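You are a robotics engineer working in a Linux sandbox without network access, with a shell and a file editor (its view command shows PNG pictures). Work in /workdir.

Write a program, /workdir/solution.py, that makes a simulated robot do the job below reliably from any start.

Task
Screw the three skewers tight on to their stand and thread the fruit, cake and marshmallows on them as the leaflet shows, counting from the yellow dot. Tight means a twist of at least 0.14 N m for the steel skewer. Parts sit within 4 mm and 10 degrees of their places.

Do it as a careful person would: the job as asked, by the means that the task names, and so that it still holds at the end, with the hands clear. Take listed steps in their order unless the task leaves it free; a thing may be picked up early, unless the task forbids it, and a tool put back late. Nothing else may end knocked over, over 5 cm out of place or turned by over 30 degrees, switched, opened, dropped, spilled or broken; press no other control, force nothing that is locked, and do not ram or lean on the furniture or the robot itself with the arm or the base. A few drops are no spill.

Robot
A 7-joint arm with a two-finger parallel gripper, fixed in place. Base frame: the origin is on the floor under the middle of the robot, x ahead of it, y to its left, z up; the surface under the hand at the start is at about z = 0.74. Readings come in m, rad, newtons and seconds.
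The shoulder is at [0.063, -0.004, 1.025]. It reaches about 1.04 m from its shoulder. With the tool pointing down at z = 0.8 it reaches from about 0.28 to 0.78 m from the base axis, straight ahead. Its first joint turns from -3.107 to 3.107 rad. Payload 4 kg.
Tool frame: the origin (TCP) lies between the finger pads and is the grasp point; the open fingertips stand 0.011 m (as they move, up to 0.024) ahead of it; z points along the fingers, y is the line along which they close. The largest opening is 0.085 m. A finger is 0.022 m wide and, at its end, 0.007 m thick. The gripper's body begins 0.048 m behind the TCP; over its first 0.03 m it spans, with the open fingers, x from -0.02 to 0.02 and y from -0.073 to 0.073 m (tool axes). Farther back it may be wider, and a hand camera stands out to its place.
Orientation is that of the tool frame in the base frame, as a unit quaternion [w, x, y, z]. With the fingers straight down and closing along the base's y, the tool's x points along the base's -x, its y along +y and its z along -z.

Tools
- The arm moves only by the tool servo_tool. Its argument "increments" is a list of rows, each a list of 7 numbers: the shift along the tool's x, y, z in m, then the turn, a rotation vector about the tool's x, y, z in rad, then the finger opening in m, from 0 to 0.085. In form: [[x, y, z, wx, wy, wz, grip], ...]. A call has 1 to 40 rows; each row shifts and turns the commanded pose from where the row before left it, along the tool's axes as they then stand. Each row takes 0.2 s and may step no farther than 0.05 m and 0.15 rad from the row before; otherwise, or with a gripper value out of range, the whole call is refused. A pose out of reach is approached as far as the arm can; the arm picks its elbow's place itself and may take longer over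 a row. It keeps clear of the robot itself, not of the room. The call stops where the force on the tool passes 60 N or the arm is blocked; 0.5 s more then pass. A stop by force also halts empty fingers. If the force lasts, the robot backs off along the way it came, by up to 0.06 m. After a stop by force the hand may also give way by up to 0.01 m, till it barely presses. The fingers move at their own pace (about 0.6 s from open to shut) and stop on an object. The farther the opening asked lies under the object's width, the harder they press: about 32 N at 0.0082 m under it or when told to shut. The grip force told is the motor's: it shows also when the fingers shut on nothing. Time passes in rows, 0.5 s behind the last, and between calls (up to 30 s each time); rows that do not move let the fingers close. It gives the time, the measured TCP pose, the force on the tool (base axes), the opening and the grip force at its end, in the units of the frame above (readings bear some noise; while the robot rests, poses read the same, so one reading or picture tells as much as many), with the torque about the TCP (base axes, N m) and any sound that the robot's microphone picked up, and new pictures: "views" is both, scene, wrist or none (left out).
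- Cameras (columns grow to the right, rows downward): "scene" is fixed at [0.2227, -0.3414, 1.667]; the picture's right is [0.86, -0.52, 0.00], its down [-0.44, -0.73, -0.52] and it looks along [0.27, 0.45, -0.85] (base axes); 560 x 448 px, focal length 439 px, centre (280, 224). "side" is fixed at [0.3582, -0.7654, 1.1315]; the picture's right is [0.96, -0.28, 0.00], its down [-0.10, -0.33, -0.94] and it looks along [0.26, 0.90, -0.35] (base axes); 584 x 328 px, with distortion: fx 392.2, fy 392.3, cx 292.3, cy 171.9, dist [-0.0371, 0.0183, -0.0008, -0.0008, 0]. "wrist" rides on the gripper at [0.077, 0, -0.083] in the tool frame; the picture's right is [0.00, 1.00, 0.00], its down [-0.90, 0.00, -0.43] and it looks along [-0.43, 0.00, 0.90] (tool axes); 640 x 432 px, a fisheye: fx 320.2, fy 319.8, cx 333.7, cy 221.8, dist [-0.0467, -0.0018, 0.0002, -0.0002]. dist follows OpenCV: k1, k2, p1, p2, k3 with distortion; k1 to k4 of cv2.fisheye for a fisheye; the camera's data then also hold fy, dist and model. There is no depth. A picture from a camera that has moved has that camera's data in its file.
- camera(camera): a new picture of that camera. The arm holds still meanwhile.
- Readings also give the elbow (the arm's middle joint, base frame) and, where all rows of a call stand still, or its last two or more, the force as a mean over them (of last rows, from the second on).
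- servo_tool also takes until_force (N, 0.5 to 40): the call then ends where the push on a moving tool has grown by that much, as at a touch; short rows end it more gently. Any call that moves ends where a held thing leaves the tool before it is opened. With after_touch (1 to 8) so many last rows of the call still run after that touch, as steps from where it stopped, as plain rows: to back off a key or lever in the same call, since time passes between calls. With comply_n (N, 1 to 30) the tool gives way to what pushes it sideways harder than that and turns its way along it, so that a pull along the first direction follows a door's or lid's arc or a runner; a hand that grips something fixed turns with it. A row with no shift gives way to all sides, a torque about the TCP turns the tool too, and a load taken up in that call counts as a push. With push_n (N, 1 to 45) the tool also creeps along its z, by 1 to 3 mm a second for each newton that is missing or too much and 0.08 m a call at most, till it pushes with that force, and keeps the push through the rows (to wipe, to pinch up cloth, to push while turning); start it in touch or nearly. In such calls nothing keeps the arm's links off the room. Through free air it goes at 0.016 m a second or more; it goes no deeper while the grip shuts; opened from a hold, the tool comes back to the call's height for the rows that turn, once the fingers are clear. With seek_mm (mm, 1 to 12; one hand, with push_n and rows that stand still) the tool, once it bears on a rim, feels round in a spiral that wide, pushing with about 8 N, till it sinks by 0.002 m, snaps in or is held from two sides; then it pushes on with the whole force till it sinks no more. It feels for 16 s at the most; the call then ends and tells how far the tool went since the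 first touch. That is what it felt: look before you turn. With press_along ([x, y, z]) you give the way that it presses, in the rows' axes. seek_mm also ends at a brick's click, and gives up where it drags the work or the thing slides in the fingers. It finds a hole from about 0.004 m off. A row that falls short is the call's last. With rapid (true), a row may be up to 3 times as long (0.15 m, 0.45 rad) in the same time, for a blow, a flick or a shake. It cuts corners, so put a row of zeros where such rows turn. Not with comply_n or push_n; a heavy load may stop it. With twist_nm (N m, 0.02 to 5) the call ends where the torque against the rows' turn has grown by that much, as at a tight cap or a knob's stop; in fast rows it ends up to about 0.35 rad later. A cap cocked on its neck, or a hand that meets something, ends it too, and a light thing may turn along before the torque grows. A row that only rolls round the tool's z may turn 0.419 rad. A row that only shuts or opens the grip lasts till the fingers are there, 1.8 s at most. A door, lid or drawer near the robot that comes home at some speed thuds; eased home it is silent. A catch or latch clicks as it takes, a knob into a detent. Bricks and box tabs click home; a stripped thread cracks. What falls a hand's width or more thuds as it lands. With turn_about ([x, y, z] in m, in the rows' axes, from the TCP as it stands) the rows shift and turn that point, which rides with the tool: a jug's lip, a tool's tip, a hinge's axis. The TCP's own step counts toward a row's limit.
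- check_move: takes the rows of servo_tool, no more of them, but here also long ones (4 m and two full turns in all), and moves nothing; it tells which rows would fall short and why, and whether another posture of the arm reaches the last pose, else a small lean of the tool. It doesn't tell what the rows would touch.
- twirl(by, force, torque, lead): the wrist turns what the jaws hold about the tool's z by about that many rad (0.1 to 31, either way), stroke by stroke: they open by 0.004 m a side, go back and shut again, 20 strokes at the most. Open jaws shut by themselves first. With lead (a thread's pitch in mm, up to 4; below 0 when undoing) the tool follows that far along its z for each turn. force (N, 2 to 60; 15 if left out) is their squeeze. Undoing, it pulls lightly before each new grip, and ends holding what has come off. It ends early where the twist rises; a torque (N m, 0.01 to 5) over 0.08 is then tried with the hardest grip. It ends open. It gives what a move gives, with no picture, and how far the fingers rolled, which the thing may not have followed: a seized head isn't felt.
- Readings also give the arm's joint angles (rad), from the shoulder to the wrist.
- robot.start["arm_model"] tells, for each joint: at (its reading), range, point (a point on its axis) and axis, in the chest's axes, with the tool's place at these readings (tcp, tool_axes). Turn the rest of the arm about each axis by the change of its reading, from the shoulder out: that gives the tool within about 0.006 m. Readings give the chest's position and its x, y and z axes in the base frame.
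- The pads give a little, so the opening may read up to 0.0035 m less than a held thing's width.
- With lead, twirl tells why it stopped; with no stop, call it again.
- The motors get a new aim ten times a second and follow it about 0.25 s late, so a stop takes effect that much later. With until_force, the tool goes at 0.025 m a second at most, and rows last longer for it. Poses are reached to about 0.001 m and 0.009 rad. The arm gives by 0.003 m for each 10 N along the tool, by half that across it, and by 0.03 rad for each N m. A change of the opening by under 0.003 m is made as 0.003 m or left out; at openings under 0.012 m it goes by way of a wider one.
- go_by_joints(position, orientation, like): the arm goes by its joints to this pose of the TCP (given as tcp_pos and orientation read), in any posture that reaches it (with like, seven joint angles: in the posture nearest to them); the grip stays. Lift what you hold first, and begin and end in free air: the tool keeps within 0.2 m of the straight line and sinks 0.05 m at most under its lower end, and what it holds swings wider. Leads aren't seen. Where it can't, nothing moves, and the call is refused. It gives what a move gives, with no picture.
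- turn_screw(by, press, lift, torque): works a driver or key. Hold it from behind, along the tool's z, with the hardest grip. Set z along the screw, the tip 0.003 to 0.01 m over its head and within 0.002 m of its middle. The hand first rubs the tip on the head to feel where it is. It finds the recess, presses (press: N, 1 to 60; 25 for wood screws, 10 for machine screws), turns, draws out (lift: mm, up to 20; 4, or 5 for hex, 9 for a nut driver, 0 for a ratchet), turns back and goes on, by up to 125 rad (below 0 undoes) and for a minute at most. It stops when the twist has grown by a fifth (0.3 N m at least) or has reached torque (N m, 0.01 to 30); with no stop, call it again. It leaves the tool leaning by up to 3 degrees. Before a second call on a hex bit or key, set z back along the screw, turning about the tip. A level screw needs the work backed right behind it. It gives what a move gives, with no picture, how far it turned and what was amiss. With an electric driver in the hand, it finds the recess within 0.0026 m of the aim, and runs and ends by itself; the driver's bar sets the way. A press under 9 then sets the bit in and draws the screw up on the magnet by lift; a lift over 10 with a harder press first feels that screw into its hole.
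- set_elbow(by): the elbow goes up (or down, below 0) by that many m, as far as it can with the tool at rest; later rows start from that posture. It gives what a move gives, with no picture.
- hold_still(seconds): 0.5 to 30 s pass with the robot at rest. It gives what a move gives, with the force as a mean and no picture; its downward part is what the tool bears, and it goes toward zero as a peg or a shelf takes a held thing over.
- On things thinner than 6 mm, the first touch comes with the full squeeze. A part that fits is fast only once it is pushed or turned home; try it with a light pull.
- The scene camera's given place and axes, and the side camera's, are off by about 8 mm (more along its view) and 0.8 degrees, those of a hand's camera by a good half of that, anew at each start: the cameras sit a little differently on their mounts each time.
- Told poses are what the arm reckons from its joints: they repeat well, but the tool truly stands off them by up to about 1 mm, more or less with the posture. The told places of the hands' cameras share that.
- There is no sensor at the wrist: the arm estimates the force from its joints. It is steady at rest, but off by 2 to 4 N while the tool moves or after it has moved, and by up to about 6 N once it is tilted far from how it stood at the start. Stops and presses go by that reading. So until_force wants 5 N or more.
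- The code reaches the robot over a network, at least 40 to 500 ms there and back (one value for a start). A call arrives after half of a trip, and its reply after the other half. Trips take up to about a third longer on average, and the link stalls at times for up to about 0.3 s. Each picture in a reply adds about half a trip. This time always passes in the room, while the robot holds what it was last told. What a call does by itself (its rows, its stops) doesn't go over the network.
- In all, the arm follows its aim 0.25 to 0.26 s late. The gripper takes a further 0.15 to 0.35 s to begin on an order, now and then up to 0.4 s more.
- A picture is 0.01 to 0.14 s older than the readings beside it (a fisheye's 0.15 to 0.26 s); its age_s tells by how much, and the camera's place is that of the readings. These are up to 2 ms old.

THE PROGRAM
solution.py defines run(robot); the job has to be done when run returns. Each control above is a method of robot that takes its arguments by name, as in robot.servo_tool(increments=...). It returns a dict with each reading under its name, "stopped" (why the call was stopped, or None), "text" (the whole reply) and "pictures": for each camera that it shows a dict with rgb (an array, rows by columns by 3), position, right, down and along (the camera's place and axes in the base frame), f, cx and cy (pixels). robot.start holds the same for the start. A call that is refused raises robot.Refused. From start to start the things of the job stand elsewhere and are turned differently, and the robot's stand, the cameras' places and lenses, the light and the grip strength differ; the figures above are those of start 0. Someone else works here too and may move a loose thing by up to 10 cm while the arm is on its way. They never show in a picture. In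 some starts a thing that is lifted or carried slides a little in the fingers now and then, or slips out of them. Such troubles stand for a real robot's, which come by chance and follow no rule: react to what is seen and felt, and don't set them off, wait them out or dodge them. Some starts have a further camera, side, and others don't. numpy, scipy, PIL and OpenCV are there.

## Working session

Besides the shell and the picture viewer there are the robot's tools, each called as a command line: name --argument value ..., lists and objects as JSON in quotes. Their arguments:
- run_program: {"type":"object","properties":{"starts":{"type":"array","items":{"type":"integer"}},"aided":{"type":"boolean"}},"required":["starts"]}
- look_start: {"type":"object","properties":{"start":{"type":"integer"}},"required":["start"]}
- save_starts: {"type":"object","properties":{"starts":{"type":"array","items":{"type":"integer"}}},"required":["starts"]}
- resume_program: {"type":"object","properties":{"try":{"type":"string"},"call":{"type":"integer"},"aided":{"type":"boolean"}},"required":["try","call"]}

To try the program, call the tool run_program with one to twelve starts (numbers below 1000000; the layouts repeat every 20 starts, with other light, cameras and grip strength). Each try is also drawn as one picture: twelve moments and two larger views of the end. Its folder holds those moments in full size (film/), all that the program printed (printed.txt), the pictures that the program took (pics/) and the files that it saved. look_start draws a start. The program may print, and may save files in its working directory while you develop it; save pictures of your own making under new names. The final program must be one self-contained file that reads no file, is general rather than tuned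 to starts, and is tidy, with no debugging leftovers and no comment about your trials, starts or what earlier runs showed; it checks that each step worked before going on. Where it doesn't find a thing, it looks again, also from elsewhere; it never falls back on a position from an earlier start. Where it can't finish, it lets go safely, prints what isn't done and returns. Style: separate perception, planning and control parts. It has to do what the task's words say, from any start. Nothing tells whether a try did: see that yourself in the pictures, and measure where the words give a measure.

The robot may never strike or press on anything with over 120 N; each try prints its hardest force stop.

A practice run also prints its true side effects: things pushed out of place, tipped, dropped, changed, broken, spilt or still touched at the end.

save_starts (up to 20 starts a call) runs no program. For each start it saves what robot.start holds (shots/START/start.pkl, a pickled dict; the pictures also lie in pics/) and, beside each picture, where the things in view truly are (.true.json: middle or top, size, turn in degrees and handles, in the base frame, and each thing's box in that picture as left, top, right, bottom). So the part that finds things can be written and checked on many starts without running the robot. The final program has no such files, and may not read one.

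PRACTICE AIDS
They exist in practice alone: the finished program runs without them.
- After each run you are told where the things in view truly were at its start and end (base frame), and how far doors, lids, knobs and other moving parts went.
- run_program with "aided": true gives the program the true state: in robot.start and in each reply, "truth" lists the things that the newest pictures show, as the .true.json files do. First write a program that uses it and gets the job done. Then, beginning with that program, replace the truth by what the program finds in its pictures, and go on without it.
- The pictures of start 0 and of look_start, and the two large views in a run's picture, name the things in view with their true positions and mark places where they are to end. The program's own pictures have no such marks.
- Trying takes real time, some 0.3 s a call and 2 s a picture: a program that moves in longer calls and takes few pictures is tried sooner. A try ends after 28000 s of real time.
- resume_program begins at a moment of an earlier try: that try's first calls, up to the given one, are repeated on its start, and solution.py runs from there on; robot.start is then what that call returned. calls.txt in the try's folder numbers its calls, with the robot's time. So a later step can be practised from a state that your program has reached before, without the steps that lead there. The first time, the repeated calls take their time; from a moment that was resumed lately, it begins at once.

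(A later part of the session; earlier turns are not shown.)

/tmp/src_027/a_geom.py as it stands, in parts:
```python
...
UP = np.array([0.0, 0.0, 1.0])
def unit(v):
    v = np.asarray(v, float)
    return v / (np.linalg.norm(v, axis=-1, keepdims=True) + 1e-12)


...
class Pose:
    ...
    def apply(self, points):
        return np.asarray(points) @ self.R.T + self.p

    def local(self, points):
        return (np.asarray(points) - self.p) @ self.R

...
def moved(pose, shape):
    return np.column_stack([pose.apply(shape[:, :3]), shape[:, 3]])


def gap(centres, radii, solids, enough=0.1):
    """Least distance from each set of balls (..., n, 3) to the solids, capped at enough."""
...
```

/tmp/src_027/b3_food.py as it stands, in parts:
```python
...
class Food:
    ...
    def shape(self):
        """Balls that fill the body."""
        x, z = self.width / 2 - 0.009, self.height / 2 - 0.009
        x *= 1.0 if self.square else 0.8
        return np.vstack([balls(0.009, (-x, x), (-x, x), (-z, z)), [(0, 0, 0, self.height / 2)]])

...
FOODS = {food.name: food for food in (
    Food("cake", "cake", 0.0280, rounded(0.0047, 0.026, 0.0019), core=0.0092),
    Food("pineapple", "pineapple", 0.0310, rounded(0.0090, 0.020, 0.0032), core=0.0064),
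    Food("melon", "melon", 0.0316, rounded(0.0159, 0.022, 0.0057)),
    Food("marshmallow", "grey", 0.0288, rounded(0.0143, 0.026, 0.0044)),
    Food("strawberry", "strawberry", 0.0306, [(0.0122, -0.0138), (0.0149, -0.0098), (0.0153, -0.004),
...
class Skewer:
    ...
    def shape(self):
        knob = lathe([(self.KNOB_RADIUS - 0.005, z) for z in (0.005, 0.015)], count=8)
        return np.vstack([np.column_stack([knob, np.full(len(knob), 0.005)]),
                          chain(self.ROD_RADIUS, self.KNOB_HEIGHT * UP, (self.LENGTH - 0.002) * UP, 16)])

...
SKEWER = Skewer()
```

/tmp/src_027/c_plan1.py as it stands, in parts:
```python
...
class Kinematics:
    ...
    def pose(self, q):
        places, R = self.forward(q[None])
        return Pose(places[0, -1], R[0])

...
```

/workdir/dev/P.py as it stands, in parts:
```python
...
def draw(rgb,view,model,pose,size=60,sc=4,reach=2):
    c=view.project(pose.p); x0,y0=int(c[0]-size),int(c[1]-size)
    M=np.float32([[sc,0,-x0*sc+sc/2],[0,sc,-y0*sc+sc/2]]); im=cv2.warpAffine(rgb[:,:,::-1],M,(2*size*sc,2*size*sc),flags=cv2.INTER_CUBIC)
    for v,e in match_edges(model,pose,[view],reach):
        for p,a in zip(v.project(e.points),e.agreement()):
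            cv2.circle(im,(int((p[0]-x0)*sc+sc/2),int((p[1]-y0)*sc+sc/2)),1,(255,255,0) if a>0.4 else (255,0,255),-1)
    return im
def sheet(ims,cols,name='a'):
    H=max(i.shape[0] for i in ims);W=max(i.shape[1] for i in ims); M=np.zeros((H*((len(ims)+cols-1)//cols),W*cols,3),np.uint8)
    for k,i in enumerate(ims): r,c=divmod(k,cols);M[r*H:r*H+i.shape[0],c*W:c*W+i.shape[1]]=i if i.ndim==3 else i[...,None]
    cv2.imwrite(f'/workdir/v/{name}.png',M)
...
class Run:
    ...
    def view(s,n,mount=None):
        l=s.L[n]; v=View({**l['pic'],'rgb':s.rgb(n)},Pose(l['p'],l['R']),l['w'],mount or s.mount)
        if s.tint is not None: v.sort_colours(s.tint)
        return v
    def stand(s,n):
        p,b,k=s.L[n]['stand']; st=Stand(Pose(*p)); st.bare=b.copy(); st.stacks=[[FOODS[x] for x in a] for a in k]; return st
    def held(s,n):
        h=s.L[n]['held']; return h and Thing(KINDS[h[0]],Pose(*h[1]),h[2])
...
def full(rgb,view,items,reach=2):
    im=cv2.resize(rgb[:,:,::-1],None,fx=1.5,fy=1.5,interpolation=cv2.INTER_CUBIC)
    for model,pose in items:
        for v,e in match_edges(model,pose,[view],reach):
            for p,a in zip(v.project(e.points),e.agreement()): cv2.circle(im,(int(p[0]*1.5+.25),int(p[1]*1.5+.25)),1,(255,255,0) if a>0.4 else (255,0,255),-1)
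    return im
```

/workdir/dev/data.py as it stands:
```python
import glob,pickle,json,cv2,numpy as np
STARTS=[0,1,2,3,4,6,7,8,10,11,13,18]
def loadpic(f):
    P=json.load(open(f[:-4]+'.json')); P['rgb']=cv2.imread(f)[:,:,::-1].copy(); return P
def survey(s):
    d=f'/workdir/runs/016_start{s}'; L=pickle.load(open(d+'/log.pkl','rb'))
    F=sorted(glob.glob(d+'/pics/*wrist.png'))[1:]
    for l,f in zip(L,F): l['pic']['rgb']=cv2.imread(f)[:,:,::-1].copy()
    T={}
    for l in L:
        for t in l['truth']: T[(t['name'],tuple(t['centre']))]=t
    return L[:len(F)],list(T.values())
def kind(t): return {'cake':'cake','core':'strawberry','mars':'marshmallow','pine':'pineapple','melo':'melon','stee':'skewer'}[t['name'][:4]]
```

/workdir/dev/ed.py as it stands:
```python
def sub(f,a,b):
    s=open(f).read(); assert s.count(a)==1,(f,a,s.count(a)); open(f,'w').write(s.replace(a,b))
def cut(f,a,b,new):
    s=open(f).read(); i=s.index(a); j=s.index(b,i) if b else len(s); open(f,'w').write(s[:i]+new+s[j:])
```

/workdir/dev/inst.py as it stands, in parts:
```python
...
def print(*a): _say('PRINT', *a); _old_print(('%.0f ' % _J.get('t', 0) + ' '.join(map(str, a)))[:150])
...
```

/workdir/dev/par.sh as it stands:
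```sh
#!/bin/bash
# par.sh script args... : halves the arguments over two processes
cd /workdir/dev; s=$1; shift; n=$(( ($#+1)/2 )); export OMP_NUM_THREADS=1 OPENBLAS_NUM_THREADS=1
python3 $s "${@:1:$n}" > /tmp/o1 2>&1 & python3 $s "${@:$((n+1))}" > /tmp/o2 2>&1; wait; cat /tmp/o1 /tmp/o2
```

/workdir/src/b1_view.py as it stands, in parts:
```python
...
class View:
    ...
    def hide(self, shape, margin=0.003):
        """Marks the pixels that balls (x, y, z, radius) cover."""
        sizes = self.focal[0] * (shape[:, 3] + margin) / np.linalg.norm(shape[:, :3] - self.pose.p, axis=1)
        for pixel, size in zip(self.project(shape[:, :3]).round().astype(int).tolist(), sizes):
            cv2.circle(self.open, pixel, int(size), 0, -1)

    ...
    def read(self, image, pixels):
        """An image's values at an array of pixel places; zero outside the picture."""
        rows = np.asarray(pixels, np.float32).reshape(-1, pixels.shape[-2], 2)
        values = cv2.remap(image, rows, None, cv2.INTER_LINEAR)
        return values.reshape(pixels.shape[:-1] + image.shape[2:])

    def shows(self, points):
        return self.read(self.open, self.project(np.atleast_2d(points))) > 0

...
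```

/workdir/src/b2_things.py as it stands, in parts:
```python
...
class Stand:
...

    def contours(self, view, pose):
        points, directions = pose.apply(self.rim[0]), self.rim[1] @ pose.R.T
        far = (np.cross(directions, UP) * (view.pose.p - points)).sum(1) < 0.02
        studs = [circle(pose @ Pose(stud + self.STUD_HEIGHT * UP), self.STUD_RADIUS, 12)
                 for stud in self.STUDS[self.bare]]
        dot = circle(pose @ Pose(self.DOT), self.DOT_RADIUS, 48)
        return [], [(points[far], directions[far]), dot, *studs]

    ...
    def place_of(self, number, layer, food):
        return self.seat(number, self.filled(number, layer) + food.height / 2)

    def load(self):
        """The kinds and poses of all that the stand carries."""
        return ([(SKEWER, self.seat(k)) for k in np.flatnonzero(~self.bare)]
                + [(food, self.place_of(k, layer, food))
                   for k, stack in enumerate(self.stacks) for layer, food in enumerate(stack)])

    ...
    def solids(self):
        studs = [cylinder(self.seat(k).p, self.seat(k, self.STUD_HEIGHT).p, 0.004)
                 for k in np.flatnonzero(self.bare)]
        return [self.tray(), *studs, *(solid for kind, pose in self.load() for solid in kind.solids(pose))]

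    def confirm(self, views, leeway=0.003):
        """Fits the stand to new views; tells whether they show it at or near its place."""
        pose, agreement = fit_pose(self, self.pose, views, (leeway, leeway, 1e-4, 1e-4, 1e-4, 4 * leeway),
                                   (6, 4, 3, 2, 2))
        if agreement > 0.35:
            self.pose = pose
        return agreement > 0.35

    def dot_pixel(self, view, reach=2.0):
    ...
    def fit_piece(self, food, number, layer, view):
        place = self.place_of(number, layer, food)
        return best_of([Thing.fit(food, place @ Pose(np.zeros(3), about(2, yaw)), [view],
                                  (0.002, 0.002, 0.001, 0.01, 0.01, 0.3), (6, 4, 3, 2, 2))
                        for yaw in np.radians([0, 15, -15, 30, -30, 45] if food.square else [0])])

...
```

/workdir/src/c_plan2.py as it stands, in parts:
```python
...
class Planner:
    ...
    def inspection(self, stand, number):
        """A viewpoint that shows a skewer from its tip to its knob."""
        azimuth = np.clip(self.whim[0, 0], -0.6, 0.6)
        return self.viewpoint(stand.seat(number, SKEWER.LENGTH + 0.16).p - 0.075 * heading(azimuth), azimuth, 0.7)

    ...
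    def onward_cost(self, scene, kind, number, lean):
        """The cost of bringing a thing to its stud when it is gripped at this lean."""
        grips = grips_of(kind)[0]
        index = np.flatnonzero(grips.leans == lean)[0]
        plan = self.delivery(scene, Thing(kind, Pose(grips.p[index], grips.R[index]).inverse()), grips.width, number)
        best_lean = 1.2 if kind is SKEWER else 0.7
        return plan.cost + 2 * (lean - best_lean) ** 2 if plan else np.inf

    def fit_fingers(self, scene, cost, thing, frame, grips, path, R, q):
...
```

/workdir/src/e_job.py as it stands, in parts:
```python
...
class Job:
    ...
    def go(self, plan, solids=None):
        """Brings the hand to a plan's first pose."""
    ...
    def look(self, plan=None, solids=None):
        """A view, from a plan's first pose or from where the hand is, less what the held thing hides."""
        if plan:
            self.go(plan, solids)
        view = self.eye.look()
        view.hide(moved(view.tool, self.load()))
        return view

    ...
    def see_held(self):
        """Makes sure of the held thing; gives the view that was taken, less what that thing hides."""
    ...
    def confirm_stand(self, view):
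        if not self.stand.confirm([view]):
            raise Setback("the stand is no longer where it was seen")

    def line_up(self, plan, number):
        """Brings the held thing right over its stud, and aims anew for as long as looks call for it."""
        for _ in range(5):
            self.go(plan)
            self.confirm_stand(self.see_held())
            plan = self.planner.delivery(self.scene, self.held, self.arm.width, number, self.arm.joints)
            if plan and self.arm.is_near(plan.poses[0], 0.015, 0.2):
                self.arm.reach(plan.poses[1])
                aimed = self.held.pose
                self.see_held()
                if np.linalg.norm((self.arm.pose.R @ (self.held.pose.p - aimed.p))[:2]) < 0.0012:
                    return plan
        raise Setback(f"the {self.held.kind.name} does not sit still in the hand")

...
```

run_program --starts '[39,43,40,41,44,45]' --aided true

```text
start 39: the program ran to its end; ended at 2843 s after 1687 calls; force stops 0; side effects: none; picture: runs/029_start39/film.png
truly, at the start (base frame, m): cake cube middle [0.473, 0.552, 0.753], turned -10.0 degrees; cored strawberry middle [0.585, 0.6, 0.754], turned -153.0 degrees; marshmallow middle [0.745, 0.538, 0.753], turned 105.0 degrees; pineapple chunk middle [0.668, 0.102, 0.75], turned 0.0 degrees; melon round middle [0.517, -0.014, 0.763], turned -173.0 degrees; pineapple chunk middle [0.399, -0.079, 0.762], turned 151.0 degrees; cake cube middle [0.495, 0.371, 0.753], turned 154.0 degrees; melon round middle [0.388, 0.098, 0.751], turned 96.0 degrees; marshmallow middle [0.687, 0.167, 0.753], turned -41.0 degrees; cored strawberry middle [0.7, 0.293, 0.754], turned 148.0 degrees; melon round middle [0.781, -0.065, 0.751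], turned 119.0 degrees; marshmallow middle [0.745, 0.238, 0.753], turned -114.0 degrees; cake cube middle [0.464, 0.215, 0.753], turned 1.0 degrees; cored strawberry middle [0.523, 0.6, 0.754], turned 29.0 degrees; pineapple chunk middle [0.568, -0.039, 0.75], turned -135.0 degrees; steel skewer middle [0.439, 0.156, 0.749], turned -2.0 degrees
truly, at the end (base frame, m): cake cube middle [0.585, 0.28, 0.789], turned -89.0 degrees; cored strawberry middle [0.585, 0.2, 0.884], turned 142.0 degrees; marshmallow middle [0.585, 0.2, 0.857], turned -75.0 degrees; pineapple chunk middle [0.585, 0.2, 0.786], turned -2.0 degrees; melon round middle [0.586, 0.2, 0.833], turned 145.0 degrees; pineapple chunk middle [0.585, 0.121, 0.888], turned 176.0 degrees; cake cube middle [0.586, 0.2, 0.809], turned 84.0 degrees; melon round middle [0.585, 0.28, 0.887], turned 42.0 degrees; marshmallow middle [0.585, 0.28, 0.843], turned 55.0 degrees; cored strawberry middle [0.585, 0.12, 0.864], turned 115.0 degrees; melon round middle [0.584, 0.121, 0.787], turned 141.0 degrees; marshmallow middle [0.584, 0.121, 0.811], turned -84.0 degrees; cake cube middle [0.584, 0.12, 0.837], turned -4.0 degrees; cored strawberry middle [0.585, 0.281, 0.816], turned -31.0 degrees; pineapple chunk middle [0.585, 0.28, 0.866], turned -89.0 degrees; steel skewer middle [0.585, 0.2, 0.837], turned 159.0 degrees
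2003 All three skewers are screwed on and threaded.

start 43: the program ran to its end; ended at 3045 s after 1822 calls; force stops 0; side effects: none; picture: runs/029_start43/film.png
truly, at the start (base frame, m): cake cube middle [0.564, 0.473, 0.765], turned 158.0 degrees; cored strawberry middle [0.693, 0.158, 0.754], turned -109.0 degrees; marshmallow middle [0.747, 0.165, 0.753], turned -10.0 degrees; pineapple chunk middle [0.712, -0.087, 0.75], turned 11.0 degrees; melon round middle [0.459, -0.017, 0.751], turned 19.0 degrees; pineapple chunk middle [0.535, -0.38, 0.75], turned 65.0 degrees; cake cube middle [0.471, 0.194, 0.753], turned 20.0 degrees; melon round middle [0.476, -0.111, 0.751], turned 73.0 degrees; marshmallow middle [0.495, 0.251, 0.753], turned -9.0 degrees; cored strawberry middle [0.674, 0.106, 0.754], turned 164.0 degrees; melon round middle [0.635, -0.457, 0.751], turned -96.0 degrees; marshmallow middle [0.509, 0.415, 0.765], turned 65.0 degrees; cake cube middle [0.73, 0.095, 0.753], turned 178.0 degrees; cored strawberry middle [0.651, 0.29, 0.754], turned 175.0 degrees; pineapple chunk middle [0.789, -0.182, 0.75], turned -51.0 degrees; steel skewer middle [0.712, -0.406, 0.749], turned 179.0 degrees
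truly, at the end (base frame, m): cake cube middle [0.586, 0.129, 0.789], turned 86.0 degrees; cored strawberry middle [0.585, 0.129, 0.816], turned -67.0 degrees; marshmallow middle [0.585, 0.13, 0.843], turned 0.0 degrees; pineapple chunk middle [0.584, 0.13, 0.866], turned -2.0 degrees; melon round middle [0.585, 0.13, 0.887], turned 15.0 degrees; pineapple chunk middle [0.585, 0.049, 0.786], turned 89.0 degrees; cake cube middle [0.586, 0.049, 0.809], turned -86.0 degrees; melon round middle [0.586, 0.05, 0.833], turned 33.0 degrees; marshmallow middle [0.586, 0.05, 0.857], turned -75.0 degrees; cored strawberry middle [0.585, -0.03, 0.864], turned 135.0 degrees; melon round middle [0.586, -0.03, 0.787], turned -23.0 degrees; marshmallow middle [0.585, -0.03, 0.811], turned 62.0 degrees; cake cube middle [0.585, -0.03, 0.837], turned 177.0 degrees; cored strawberry middle [0.586, 0.05, 0.884], turned -163.0 degrees; pineapple chunk middle [0.584, -0.03, 0.888], turned -4.0 degrees; steel skewer middle [0.585, 0.05, 0.837], turned 149.0 degrees
1968 All three skewers are screwed on and threaded.

start 40: the program ran to its end; ended at 2950 s after 1868 calls; force stops 0; side effects: none; picture: runs/029_start40/film.png
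truly, at the start (base frame, m): cake cube middle [0.469, 0.501, 0.753], turned -101.0 degrees; cored strawberry middle [0.461, 0.331, 0.754], turned 178.0 degrees; marshmallow middle [0.762, 0.425, 0.753], turned -11.0 degrees; pineapple chunk middle [0.722, -0.044, 0.75], turned -49.0 degrees; melon round middle [0.617, -0.009, 0.755], turned 3.0 degrees; pineapple chunk middle [0.475, 0.015, 0.75], turned 82.0 degrees; cake cube middle [0.498, 0.257, 0.753], turned 128.0 degrees; melon round middle [0.468, 0.084, 0.751], turned -33.0 degrees; marshmallow middle [0.617, 0.308, 0.753], turned 176.0 degrees; cored strawberry middle [0.518, 0.564, 0.754], turned 80.0 degrees; melon round middle [0.491, -0.125, 0.751], turned 60.0 degrees; marshmallow middle [0.463, 0.397, 0.753], turned 141.0 degrees; cake cube middle [0.527, 0.428, 0.765], turned -4.0 degrees; cored strawberry middle [0.698, 0.253, 0.754], turned -166.0 degrees; pineapple chunk middle [0.549, 0.001, 0.755], turned 180.0 degrees; steel skewer middle [0.762, 0.071, 0.749], turned -8.0 degrees
truly, at the end (base frame, m): cake cube middle [0.585, 0.15, 0.809], turned -178.0 degrees; cored strawberry middle [0.584, 0.07, 0.864], turned 149.0 degrees; marshmallow middle [0.586, 0.071, 0.811], turned 10.0 degrees; pineapple chunk middle [0.584, 0.15, 0.786], turned -89.0 degrees; melon round middle [0.586, 0.23, 0.887], turned -139.0 degrees; pineapple chunk middle [0.585, 0.23, 0.866], turned 94.0 degrees; cake cube middle [0.585, 0.07, 0.837], turned 91.0 degrees; melon round middle [0.584, 0.07, 0.787], turned 57.0 degrees; marshmallow middle [0.585, 0.15, 0.857], turned -94.0 degrees; cored strawberry middle [0.586, 0.23, 0.816], turned 33.0 degrees; melon round middle [0.585, 0.15, 0.833], turned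 105.0 degrees; marshmallow middle [0.585, 0.23, 0.843], turned 69.0 degrees; cake cube middle [0.586, 0.23, 0.789], turned -86.0 degrees; cored strawberry middle [0.585, 0.151, 0.884], turned -142.0 degrees; pineapple chunk middle [0.584, 0.07, 0.888], turned -89.0 degrees; steel skewer middle [0.585, 0.15, 0.837], turned -170.0 degrees
648 set skewer 3 on its stud: the skewer is not in the hand
1094 thread the pineapple on skewer 2: the pineapple is not in the hand
1512 thread the marshmallow on skewer 1: the marshmallow is not in the hand
2128 All three skewers are screwed on and threaded.

start 41: the program ran to its end; ended at 3249 s after 2078 calls; force stops 0; side effects: none; picture: runs/029_start41/film.png
truly, at the start (base frame, m): cake cube middle [0.48, 0.159, 0.753], turned 150.0 degrees; cored strawberry middle [0.468, -0.03, 0.754], turned 69.0 degrees; marshmallow middle [0.697, 0.271, 0.765], turned -100.0 degrees; pineapple chunk middle [0.471, -0.119, 0.75], turned -126.0 degrees; melon round middle [0.702, -0.07, 0.751], turned -85.0 degrees; pineapple chunk middle [0.542, -0.526, 0.75], turned -141.0 degrees; cake cube middle [0.593, 0.077, 0.765], turned 81.0 degrees; melon round middle [0.566, -0.384, 0.763], turned 71.0 degrees; marshmallow middle [0.574, 0.338, 0.753], turned -32.0 degrees; cored strawberry middle [0.64, 0.04, 0.754], turned -142.0 degrees; melon round middle [0.478, -0.349, 0.751], turned -64.0 degrees; marshmallow middle [0.701, 0.052, 0.753], turned 167.0 degrees; cake cube middle [0.649, 0.296, 0.753], turned -86.0 degrees; cored strawberry middle [0.5, 0.104, 0.754], turned 117.0 degrees; pineapple chunk middle [0.689, -0.369, 0.75], turned -43.0 degrees; steel skewer middle [0.489, -0.19, 0.749],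 turned 132.0 degrees
truly, at the end (base frame, m): cake cube middle [0.585, -0.1, 0.809], turned 178.0 degrees; cored strawberry middle [0.584, -0.02, 0.816], turned -13.0 degrees; marshmallow middle [0.585, -0.021, 0.843], turned -126.0 degrees; pineapple chunk middle [0.584, -0.021, 0.866], turned -92.0 degrees; melon round middle [0.584, -0.021, 0.887], turned -77.0 degrees; pineapple chunk middle [0.585, -0.1, 0.786], turned -87.0 degrees; cake cube middle [0.585, -0.021, 0.789], turned 0.0 degrees; melon round middle [0.584, -0.179, 0.787], turned 111.0 degrees; marshmallow middle [0.584, -0.18, 0.811], turned -60.0 degrees; cored strawberry middle [0.585, -0.1, 0.884], turned -44.0 degrees; melon round middle [0.585, -0.1, 0.833], turned -38.0 degrees; marshmallow middle [0.585, -0.1, 0.857], turned -129.0 degrees; cake cube middle [0.585, -0.179, 0.837], turned 180.0 degrees; cored strawberry middle [0.585, -0.18, 0.864], turned 105.0 degrees; pineapple chunk middle [0.585, -0.179, 0.888], turned -2.0 degrees; steel skewer middle [0.585, -0.02, 0.837], turned 117.0 degrees
1796 thread the strawberry on skewer 2: the strawberry is not between the fingers
2057 All three skewers are screwed on and threaded.
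2786 final 1 1: go_by_joints was refused: it found no way there; nothing moved

start 44: the program ran to its end; ended at 3802 s after 1924 calls; force stops 0; side effects: none; picture: runs/029_start44/film.png
truly, at the start (base frame, m): cake cube middle [0.707, 0.293, 0.754], turned -164.0 degrees; cored strawberry middle [0.58, 0.37, 0.754], turned 75.0 degrees; marshmallow middle [0.733, 0.213, 0.753], turned -47.0 degrees; pineapple chunk middle [0.852, -0.156, 0.75], turned -129.0 degrees; melon round middle [0.588, -0.092, 0.763], turned 111.0 degrees; pineapple chunk middle [0.529, 0.11, 0.75], turned 44.0 degrees; cake cube middle [0.793, 0.485, 0.765], turned 165.0 degrees; melon round middle [0.727, -0.302, 0.751], turned -131.0 degrees; marshmallow middle [0.524, 0.27, 0.753], turned -45.0 degrees; cored strawberry middle [0.719, 0.58, 0.754], turned -53.0 degrees; melon round middle [0.78, 0.059, 0.751], turned -144.0 degrees; marshmallow middle [0.758, 0.165, 0.753], turned 87.0 degrees; cake cube middle [0.549, 0.527, 0.753], turned -128.0 degrees; cored strawberry middle [0.529, 0.452, 0.754], turned -34.0 degrees; pineapple chunk middle [0.601, -0.257, 0.75], turned 31.0 degrees; steel skewer middle [0.728, 0.076, 0.749], turned 87.0 degrees
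truly, at the end (base frame, m): cake cube middle [0.634, 0.07, 0.837], turned -2.0 degrees; cored strawberry middle [0.634, 0.15, 0.884], turned -87.0 degrees; marshmallow middle [0.633, 0.15, 0.857], turned -114.0 degrees; pineapple chunk middle [0.634, 0.07, 0.888], turned -83.0 degrees; melon round middle [0.633, 0.15, 0.833], turned 111.0 degrees; pineapple chunk middle [0.635, 0.23, 0.866], turned 5.0 degrees; cake cube middle [0.633, 0.149, 0.809], turned 86.0 degrees; melon round middle [0.632, 0.07, 0.787], turned -119.0 degrees; marshmallow middle [0.632, 0.071, 0.811], turned -64.0 degrees; cored strawberry middle [0.634, 0.07, 0.864], turned -42.0 degrees; melon round middle [0.634, 0.23, 0.887], turned -124.0 degrees; marshmallow middle [0.634, 0.231, 0.843], turned 150.0 degrees; cake cube middle [0.635, 0.229, 0.789], turned 176.0 degrees; cored strawberry middle [0.634, 0.229, 0.816], turned -65.0 degrees; pineapple chunk middle [0.633, 0.149, 0.786], turned 90.0 degrees; steel skewer middle [0.634, 0.23, 0.837], turned 176.0 degrees
1715 thread the cake on skewer 3: the stand is no longer where it was seen
1786 thread the cake on skewer 3: the stand is no longer where it was seen
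2347 thread the strawberry on skewer 2: the stand is no longer where it was seen
2415 thread the strawberry on skewer 2: the stand is no longer where it was seen
2545 thread the strawberry on skewer 2: the stand is no longer where it was seen
2842 All three skewers are screwed on and threaded.

start 45: the program ran to its end; ended at 2494 s after 1623 calls; force stops 0; side effects: none; picture: runs/029_start45/film.png
truly, at the start (base frame, m): cake cube middle [0.637, 0.404, 0.765], turned 83.0 degrees; cored strawberry middle [0.671, 0.244, 0.754], turned 178.0 degrees; marshmallow middle [0.757, 0.248, 0.753], turned 124.0 degrees; pineapple chunk middle [0.531, -0.334, 0.75], turned -70.0 degrees; melon round middle [0.466, 0.114, 0.751], turned 83.0 degrees; pineapple chunk middle [0.458, -0.229, 0.75], turned -150.0 degrees; cake cube middle [0.731, 0.348, 0.753], turned 177.0 degrees; melon round middle [0.743, 0.133, 0.751], turned 124.0 degrees; marshmallow middle [0.467, 0.309, 0.753], turned -110.0 degrees; cored strawberry middle [0.746, 0.502, 0.754], turned 0.0 degrees; melon round middle [0.528, -0.244, 0.763], turned 82.0 degrees; marshmallow middle [0.694, 0.531, 0.753], turned 35.0 degrees; cake cube middle [0.471, 0.485, 0.753], turned -107.0 degrees; cored strawberry middle [0.469, 0.366, 0.754], turned 140.0 degrees; pineapple chunk middle [0.584, -0.173, 0.762], turned 8.0 degrees; steel skewer middle [0.755, -0.181, 0.749], turned 53.0 degrees
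truly, at the end (base frame, m): cake cube middle [0.586, 0.1, 0.809], turned 87.0 degrees; cored strawberry middle [0.586, 0.1, 0.884], turned 118.0 degrees; marshmallow middle [0.585, 0.18, 0.843], turned 111.0 degrees; pineapple chunk middle [0.585, 0.18, 0.866], turned -2.0 degrees; melon round middle [0.585, 0.18, 0.887], turned 70.0 degrees; pineapple chunk middle [0.585, 0.02, 0.888], turned 177.0 degrees; cake cube middle [0.586, 0.02, 0.837], turned -176.0 degrees; melon round middle [0.585, 0.1, 0.833], turned 113.0 degrees; marshmallow middle [0.585, 0.02, 0.811], turned -73.0 degrees; cored strawberry middle [0.585, 0.02, 0.864], turned -25.0 degrees; melon round middle [0.584, 0.021, 0.787], turned 169.0 degrees; marshmallow middle [0.585, 0.1, 0.857], turned 4.0 degrees; cake cube middle [0.584, 0.18, 0.789], turned 178.0 degrees; cored strawberry middle [0.585, 0.179, 0.816], turned 129.0 degrees; pineapple chunk middle [0.585, 0.099, 0.786], turned 0.0 degrees; steel skewer middle [0.585, 0.02, 0.837], turned -120.0 degrees
1778 All three skewers are screwed on and threaded.
```

```bash
cd /workdir; grep "calibrate\|stand d\|PRINT" runs/029_start44/dev.txt | awk '{$1=$1; print}' | cut -c1-110 | tr '\n' '|' | sed 's/stand d //g' | cut -c1-3500
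```

```text
97.0 calibrate [5.8, 0.2, -7.8] [0.1, -0.6, -0.1] 0.67 stand [0.6343, 0.1493, 0.74] -0.1|142.1 [1.1, 0.9] -0.0 0.79|180.8 [-1.1, -1.2] 0.1 0.7|196.7 [-0.2, -0.2] -0.0 0.76|316.9 [0.6, 1.4] 0.1 0.6|431.9 [0.3, 0.1] 0.0 0.8|470.8 [-1.0, -1.4] -0.0 0.72|486.7 [0.0, -0.3] -0.1 0.78|608.0 [0.1, 1.6] 0.1 0.61|762.8 [0.1, 0.0] 0.2 0.66|803.8 [-1.3, -1.3] -0.4 0.63|822.1 [0.0, -0.4] -0.3 0.73|950.5 [-0.2, 1.4] -0.1 0.62|1062.8 [0.5, 0.2] -0.1 0.88|1140.4 [-0.4, -0.2] 0.1 0.87|1254.1 [0.4, -0.1] 0.0 0.79|1325.3 [-0.5, 0.2] -0.1 0.88|1404.8 [0.2, -0.3] 0.1 0.83|1479.4 [0.1, 0.5] -0.2 0.71|1558.6 [-0.0, -1.2] -0.1 0.68|1630.1 [-0.4, 0.7] -0.0 0.71|1714.6 [0.0, 0.0] 0.0 0.0|1714.6 PRINT thread the cake on skewer 3: the stand is no longer where it was seen|1768.8 [0.6, -0.8] -0.0 0.66|1768.8 [0.0, -0.0] -0.0 0.66|1786.2 [0.0, 0.0] 0.0 0.0|1786.2 PRINT thread the cake on skewer 3: the stand is no longer where it was seen|1840.7 [-0.0, 0.1] 0.1 0.67|1840.7 [0.0, -0.0] 0.0 0.67|1898.2 [-0.3, 0.6] -0.1 0.69|1981.0 [0.0, -0.9] -0.0 0.67|2079.3 [0.0, 0.6] 0.0 0.63|2151.7 [-0.8, 0.5] -0.0 0.78|2256.5 [0.5, -0.7] 0.0 0.71|2347.2 [0.1, 0.7] 0.0 0.33|2347.2 PRINT thread the strawberry on skewer 2: the stand is no longer where it was seen|2398.9 [0.5, -0.1] 0.1 0.61|2398.9 [0.0, -0.0] 0.0 0.61|2415.1 [0.4, 0.4] 0.0 0.32|2415.1 PRINT thread the strawberry on skewer 2: the stand is no longer where it was seen|2466.6 [0.2, -0.1] -0.1 0.62|2466.6 [0.0, 0.0] -0.0 0.61|2544.9 [-0.2, 0.7] -0.0 0.23|2544.9 PRINT thread the strawberry on skewer 2: the stand is no longer where it was seen|2596.4 [0.0, 0.3] 0.1 0.58|2596.4 [0.0, 0.0] 0.0 0.58|2690.2 [0.1, 0.7] 0.0 0.37|2776.3 [-0.6, -0.4] -0.1 0.67|2842.3 PRINT All three skewers are screwed on and threaded.|2856.4 [0.0, 0.3] -0.0 0.55|2965.7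 [0.0, -1.1] 0.1 0.61|3075.3 [0.1, 1.2] 0.0 0.51|3134.4 [-0.1, -0.1] 0.0 0.5|3240.3 [-0.0, 0.3] 0.2 0.64|3352.2 [-0.7, -0.6] -0.1 0.63|3407.5 [0.2, 0.6] -0.1 0.63|3444.8 [1.0, 0.1] 0.0 0.53|3527.4 [-0.4, -0.2] 0.0 0.57|3631.2 [-0.3, -0.1] 0.4 0.61|3758.0 [-0.3, -0.1] -0.2 0.61|
```

```bash
cd /workdir && python3 - <<'E'
import re,glob,collections,numpy as np
G=collections.defaultdict(list)
for f in sorted(glob.glob('/workdir/runs/029_*/dev.txt')):
    for l in open(f):
        m=re.search(r'turn (\d) (\d) (\d) (\S+) true \[(.*)\]',l)
        if m:
            if m[4]=='None' or not m[5]: print(f,l.strip()); continue
            e=float(m[4])-float(m[5].split(',')[0]); G[(int(m[1]),int(m[2]),int(m[3])-int(m[2])>1)].append(e)
            if abs(e)>4: print(f[14:25],l.strip())
for k in sorted(G): e=np.array(G[k]); print(k,len(e),'mean %.1f sd %.1f max %.1f'%(e.mean(),e.std(),abs(e).max()))
E
```

```text
029_start43 2077.3     turn 2 4 5 4.5 true [-0.1]
029_start43 3009.4     turn 2 4 5 -7.6 true [-12.1]
(0, 0, False) 7 mean 0.8 sd 0.9 max 2.3
(0, 0, True) 24 mean 0.3 sd 1.2 max 3.5
(0, 3, False) 6 mean -0.1 sd 0.5 max 0.6
(0, 3, True) 27 mean 0.2 sd 0.9 max 2.0
(1, 0, False) 6 mean -0.3 sd 0.7 max 1.4
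(1, 0, True) 24 mean 0.4 sd 1.1 max 2.9
(1, 1, False) 6 mean -0.3 sd 1.1 max 2.4
(1, 1, True) 33 mean 0.3 sd 0.9 max 2.6
(2, 2, False) 6 mean -0.1 sd 0.5 max 1.0
(2, 2, True) 34 mean 0.0 sd 0.6 max 2.0
(2, 4, False) 43 mean 0.1 sd 1.5 max 4.6
```

```bash
cd /workdir && cat > dev/t51.py <<'E'
exec(open('/workdir/dev/P.py').read())
r=Run('029_start44'); ims=[]
for t in (1714.6,1786.2,2347.2,2544.9,2690.2,2776.3):
    n=min(r.L,key=lambda n:abs(r.L[n]['t']-t)); v=r.view(n); h=r.held(n); st=r.stand(n)
    v.hide(moved(v.tool@h.pose,h.kind.shape()))
    rgb=r.rgb(n); rgb[v.open==0]=(rgb[v.open==0]*0.6+(60,0,0)).astype(np.uint8)
    ims.append(cv2.resize(full(rgb,v,[(st,st.pose)]),None,fx=.6,fy=.6,interpolation=cv2.INTER_AREA))
sheet(ims,3)
C=pickle.load(open('/workdir/dev/cal2.pkl','rb')); print({s:C[s][1][:2].round(3).tolist() for s in C})
E
python3 dev/t51.py; for r in runs/0[12][0-9]_*; do [ -f $r/dev.txt ] && grep -h -m1 calibrate $r/dev.txt | sed "s/.*stand/$(basename $r | sed 's/.*start//')/" ; done | awk '{printf "%d %.2f %.2f\n", $1%20, substr($2,2), $3}' | sort -n | uniq | tr '\n' '|'; grep "plan delivery" runs/029_start44/dev.txt | cut -c1-90 | tail -22
```

```text
{0: [0.585, 0.15], 1: [0.584, -0.102], 2: [0.585, 0.201], 3: [0.586, 0.049], 4: [0.635, 0.151], 6: [0.584, 0.15], 7: [0.586, 0.05], 8: [0.585, -0.001], 10: [0.585, -0.2], 11: [0.586, -0.001], 13: [0.584, -0.101], 18: [0.584, 0.198]}
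0 0.59 0.15|1 0.58 -0.10|2 0.59 0.20|3 0.58 0.05|4 0.63 0.15|4 0.64 0.15|5 0.58 0.10|5 0.59 0.10|6 0.58 0.15|7 0.58 0.05|7 0.59 0.05|8 0.58 0.00|9 0.58 -0.00|9 0.59 -0.00|10 0.59 -0.20|11 0.59 -0.00|12 0.59 0.10|13 0.58 -0.10|15 0.58 0.10|16 0.59 0.10|17 0.59 0.15|18 0.58 0.20|19 0.59 0.20| 1558.6     plan delivery az6 lean30 roll0 cost 0.5 op42 at [0.627, 0.23, 0.859] 0.0s
 1622.7     plan delivery az15 lean50 roll0 cost 0.3 op46 at [0.624, 0.147, 0.85] 0.0s
 1630.1     plan delivery az15 lean50 roll0 cost 0.3 op46 at [0.623, 0.148, 0.85] 0.0s
 1696.2     plan delivery az85 lean90 roll2 cost 1.7 op42 at [0.629, 0.052, 0.84] 0.0s
 1768.8     plan delivery az86 lean90 roll-2 cost 1.9 op42 at [0.631, 0.051, 0.841] 0.0s
 1885.9     plan delivery az3 lean50 roll1 cost 1.7 op42 at [0.619, 0.069, 0.852] 0.0s
 1898.2     plan delivery az4 lean50 roll1 cost 1.7 op42 at [0.62, 0.069, 0.852] 0.0s
 1973.9     plan delivery az1 lean10 roll-1 cost 0.2 op45 at [0.631, 0.229, 0.886] 0.0s
 1981.0     plan delivery az1 lean10 roll-1 cost 0.2 op45 at [0.632, 0.23, 0.886] 0.0s
 2065.8     plan delivery az0 lean30 roll-1 cost 0.3 op42 at [0.626, 0.148, 0.876] 0.0s
 2079.3     plan delivery az0 lean30 roll-1 cost 0.3 op42 at [0.627, 0.15, 0.876] 0.0s
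 2138.0     plan delivery az52 lean40 roll-1 cost 1.1 op45 at [0.627, 0.063, 0.88] 0.0s
 2151.7     plan delivery az51 lean40 roll-1 cost 1.1 op45 at [0.626, 0.063, 0.88] 0.0s
 2249.6     plan delivery az15 lean30 roll-0 cost 0.2 op43 at [0.626, 0.229, 0.906] 0.0s
 2256.5     plan delivery az15 lean30 roll-1 cost 0.2 op43 at [0.627, 0.228, 0.906] 0.0s
 2336.7     plan delivery az-16 lean70 roll-1 cost 0.5 op42 at [0.618, 0.154, 0.892] 0.0s
 2398.9     plan delivery az-17 lean70 roll-1 cost 0.6 op42 at [0.62, 0.154, 0.893] 0.0s
 2527.5     plan delivery az-16 lean70 roll0 cost 0.7 op43 at [0.617, 0.154, 0.893] 0.0s
 2671.1     plan delivery az-17 lean70 roll-1 cost 0.9 op42 at [0.619, 0.154, 0.892] 0.0s
 2690.2     plan delivery az-17 lean70 roll-1 cost 0.9 op42 at [0.62, 0.155, 0.893] 0.0s
 2763.5     plan delivery az-1 lean30 roll0 cost 0.2 op45 at [0.627, 0.071, 0.908] 0.0s
 2776.3     plan delivery az0 lean30 roll-0 cost 0.2 op45 at [0.627, 0.07, 0.908] 0.0s
```

View /workdir/v/a.png

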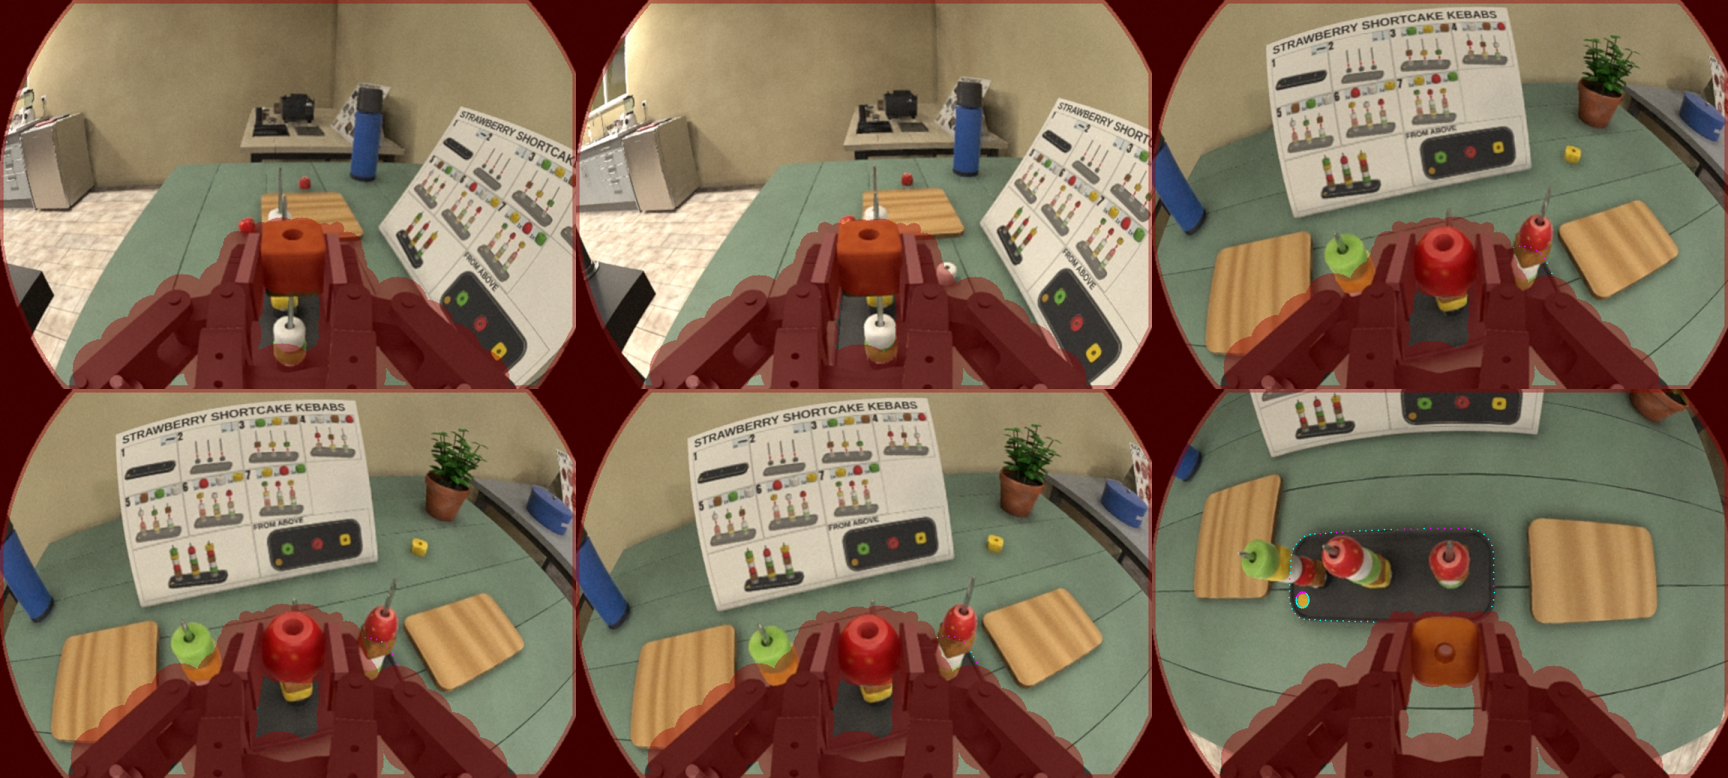

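```bash
cd /workdir && cat > dev/t52.py <<'E'
exec(open('/workdir/dev/P.py').read())
import collections
G=collections.defaultdict(list)
for name in sys.argv[1:]:
    r=Run(name); txt=open(r.d+'/dev.txt').read().split('\n')
    for i,l in enumerate(txt):
        if 'stand d' in l:
            t=float(l.split()[0]); n=min(r.L,key=lambda n:abs(r.L[n]['t']-t)); L=r.L[n]
            if not L['stand'] or 'overview' in L['by']: continue
            v=r.view(n); h=r.held(n); st=r.stand(n)
            if h: v.hide(moved(v.tool@h.pose,h.kind.shape()))
            rim=st.contours(v,st.pose)[1]; c=int(v.shows(rim[0][0]).sum()); d=int(v.shows(rim[1][0]).sum())
            G[(L['by'][0],h.kind is SKEWER if h else None,int(round(np.degrees(np.arccos(-v.tool.R[2,2])),-1)))].append((c,d,float(l.split()[-1])))
for k in sorted(G,key=str): a=np.array(G[k]); print(k,len(a),'rim',np.percentile(a[:,0],[0,50]),'dot',np.percentile(a[:,1],[0,50]),'score',np.percentile(a[:,2],[0,50]).round(2))
E
dev/par.sh t52.py 029_start39 029_start40 029_start41 029_start43 029_start44 029_start45 027_start33 027_start35 027_start36 027_start38 027_start47 026_start22; cat runs/02[679]_*/dev.txt | grep "plan delivery" | awk '{print $5, ($9=="op19"||$9=="op18"||$9=="op17")?"sk":"food"}' | sort | uniq -c | awk '{print $3,$2,$1}' | sort | tr '\n' '|'
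```

```text
('see_held', False, 10) 12 rim [87. 87.] dot [48. 48.] score [0.62 0.68]
('see_held', False, 20) 7 rim [87. 87.] dot [48. 48.] score [0.65 0.71]
('see_held', False, 30) 25 rim [69. 73.] dot [48. 48.] score [0.62 0.71]
('see_held', False, 40) 6 rim [61. 64.] dot [22. 48.] score [0.68 0.76]
('see_held', False, 50) 34 rim [39.  49.5] dot [ 0. 14.] score [0.59 0.78]
('see_held', False, 60) 3 rim [32. 39.] dot [ 3. 48.] score [0.73 0.74]
('see_held', False, 70) 5 rim [ 8. 10.] dot [0. 0.] score [0.23 0.33]
('see_held', False, 80) 1 rim [26. 26.] dot [42. 42.] score [0.55 0.55]
('see_held', False, 90) 2 rim [0.  0.5] dot [0. 0.] score [0. 0.]
('see_held', True, 60) 2 rim [49. 50.] dot [0. 0.] score [0.74 0.77]
('see_held', True, 70) 10 rim [44. 51.] dot [0.  2.5] score [0.61 0.68]
('see_held', True, 80) 6 rim [36. 46.] dot [ 0. 24.] score [0.7  0.74]
('straddle_rod', None, 0) 36 rim [60. 61.] dot [48. 48.] score [0.52 0.7 ]
('straddle_rod', True, 0) 1 rim [57. 57.] dot [48. 48.] score [0.72 0.72]
('take_hold', None, 20) 3 rim [80. 81.] dot [48. 48.] score [0.74 0.74]
('take_hold', None, 30) 10 rim [70.  75.5] dot [48. 48.] score [0.53 0.77]
('take_hold', None, 40) 17 rim [56. 75.] dot [26. 48.] score [0.41 0.57]
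('take_hold', None, 50) 35 rim [43. 66.] dot [ 0. 48.] score [0.35 0.6 ]
('take_hold', None, 60) 22 rim [53. 63.] dot [28. 48.] score [0.47 0.62]
/workdir/dev/t52.py:13: RuntimeWarning: invalid value encountered in arccos
  G[(L['by'][0],h.kind is SKEWER if h else None,int(round(np.degrees(np.arccos(-v.tool.R[2,2])),-1)))].append((c,d,float(l.split()[-1])))
Traceback (most recent call last):
  File "/workdir/dev/t52.py", line 13, in <module>
    G[(L['by'][0],h.kind is SKEWER if h else None,int(round(np.degrees(np.arccos(-v.tool.R[2,2])),-1)))].append((c,d,float(l.split()[-1])))
                                                  ~~~^^^^^^^^^^^^^^^^^^^^^^^^^^^^^^^^^^^^^^^^^^^^^^^^^
ValueError: cannot convert float NaN to integer
food 0.0s 5|food 0.1s 6|food lean0 2|food lean1 2|food lean10 68|food lean11 1|food lean19 2|food lean20 56|food lean25 1|food lean26 1|food lean29 28|food lean30 94|food lean40 36|food lean41 3|food lean48 2|food lean50 185|food lean51 44|food lean60 17|food lean61 1|food lean70 13|food lean80 4|food lean9 1|food lean90 2|sk lean60 16|sk lean70 65|sk lean80 38|sk lean90 2|
```

```bash
cd /workdir && cat > /tmp/p2.py <<'E'
exec(open('/workdir/dev/ed.py').read())
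f='src/b2_things.py'
cut(f,'    def contours(self, view, pose):','        studs = [circle','''    def far_rim(self, view, pose):
        """Points and directions of the rim where a view shows it against the table, past the stacks."""
        points, directions = pose.apply(self.rim[0]), self.rim[1] @ pose.R.T
        sights = points[:, None] + unit(view.pose.p - points)[:, None] * np.linspace(0.01, 0.2, 20)[:, None]
        shown = ((np.cross(directions, UP) * (view.pose.p - points)).sum(1) < 0.02) & view.shows(points)
        shown &= gap(sights, 0.002, self.solids()[1:], 0.001) > 0
        return points[shown], directions[shown]

    def contours(self, view, pose):
''')
sub(f,'[(points[far], directions[far]), dot, *studs]','[self.far_rim(view, pose), dot, *studs]')
sub(f,'''        if agreement > 0.35:
            self.pose = pose
        return agreement > 0.35
''','''        if agreement < 0.35 or sum(len(self.far_rim(view, pose)[0]) for view in views) < 20:
            return False
        self.pose = pose
        return True
''')
sub('src/c_plan2.py','''        best_lean = 1.2 if kind is SKEWER else 0.7
        return plan.cost + 2 * (lean - best_lean) ** 2 if plan else np.inf
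''','''        steep = lean - (1.2 if kind is SKEWER else 0.7)
        hides_stand = steep > 0.4
        return plan.cost + 2 * steep ** 2 + 1.5 * hides_stand if plan else np.inf
''')
sub('src/e_job.py','''        for _ in range(5):
            self.go(plan)
            self.confirm_stand(self.see_held())
''','''        confirmed = False
        for _ in range(5):
            self.go(plan)
            confirmed |= self.stand.confirm([self.see_held()])
            if not confirmed:       # the hand may hide it
                self.confirm_stand(self.look(self.planner.inspection(self.stand, number)))
                confirmed = True
''')
E
python3 /tmp/p2.py; cat > dev/t53.py <<'E'
exec(open('/workdir/dev/P.py').read())
r=Run('029_start43'); ims=[]
for t in (2077.3,3009.4):
    n=min(r.L,key=lambda n:abs(r.L[n]['t']-t)); v=r.view(n); st=r.stand(n)
    s=st.fit_piece(FOODS['pineapple'],2,4,v); print(s.score,st.place_of(2,4,s.kind).local(s.pose.p).round(4)); ims.append(draw(r.rgb(n),v,s.kind,s.pose,60,5))
sheet(ims,3)
E
python3 dev/t53.py; grep -B3 -A3 "REFUSED" runs/029_start41/dev.txt | cut -c1-330 | tail -12; dev/show.sh 029_start41 1770 1797 170
```

```text
1.0954827962885387 [-0.0004 -0.0002 -0.0001]
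1.1041949046985204 [-0.0001 -0.0002 -0.    ]
 2231.1 DISTURB 1 1 -14.8
--
 2779.6   pic 1737 square_up
 2779.6     turn 1 1 5 -12.8 true [-12.8]
 2781.0     plan at_piece az-0 lean35 roll0 cost 3.7 op43 at [0.559, -0.101, 0.825] 0.1s
 2781.0   REFUSED go_by_joints it found no way there; nothing moved from [-0.8, 0.65, -0.0, 2.28, 1.46, -0.64, -0.33] [0.468, -0.151, 0.816] {'position': [0.477, 0.059, 1.157], 'orientation': [-0.079, 0.788, 0.213, 0.572], 'like': [-0.575, -0.253, -0.156, 2.398, 1.439, -0.791, -0.961]}
 2783.4   REFUSED go_by_joints it found no way there; nothing moved from [-0.7, 0.2, -0.09, 2.34, 1.45, -0.71, -0.65] [0.515, -0.069, 1.004] {'position': [0.477, 0.059, 1.157], 'orientation': [-0.079, 0.788, 0.213, 0.572], 'like': [-0.575, -0.253, -0.156, 2.398, 1.439, -0.791, -0.961]}
 2785.1   REFUSED go_by_joints it found no way there; nothing moved from [-0.65, -0.03, -0.14, 2.36, 1.46, -0.75, -0.82] [0.506, -0.009, 1.088] {'position': [0.477, 0.059, 1.157], 'orientation': [-0.079, 0.788, 0.213, 0.572], 'like': [-0.575, -0.253, -0.156, 2.398, 1.439, -0.791, -0.961]}
 2786.3   REFUSED go_by_joints it found no way there; nothing moved from [-0.62, -0.15, -0.16, 2.38, 1.46, -0.76, -0.9] [0.493, 0.024, 1.124] {'position': [0.477, 0.059, 1.157], 'orientation': [-0.079, 0.788, 0.213, 0.572], 'like': [-0.575, -0.253, -0.156, 2.398, 1.439, -0.791, -0.961]}
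 2786.3 PRINT final 1 1: go_by_joints was refused: it found no way there; nothing moved
 2795.4   pic 1746 overview<take_stock
 2800.2   pic 1749 overview<take_stock
 1774.7 next melon True
 1774.7 STEP thread the strawberry on skewer 2
 1774.7 plan grasp az40 lean19 roll12 cost 6.6 op43 at [0.636,0.044,0.772] 1.5s
 1787.2 refine strawberry True [0.639,0.041,0.755] tilt 103 [err,[-1.0,1.1,0.5],yaw,-142.0,tilt,91)] 0.2s
 1787.2 plan grasp az39 lean24 roll7 cost 3.8 op42 at [0.641,0.048,0.771] 0.7s
 1795.6 hand strawberry NONE f 0.1 0.3s
 1795.6 PRINT thread the strawberry on skewer 2: the strawberry is not between the fingers
```

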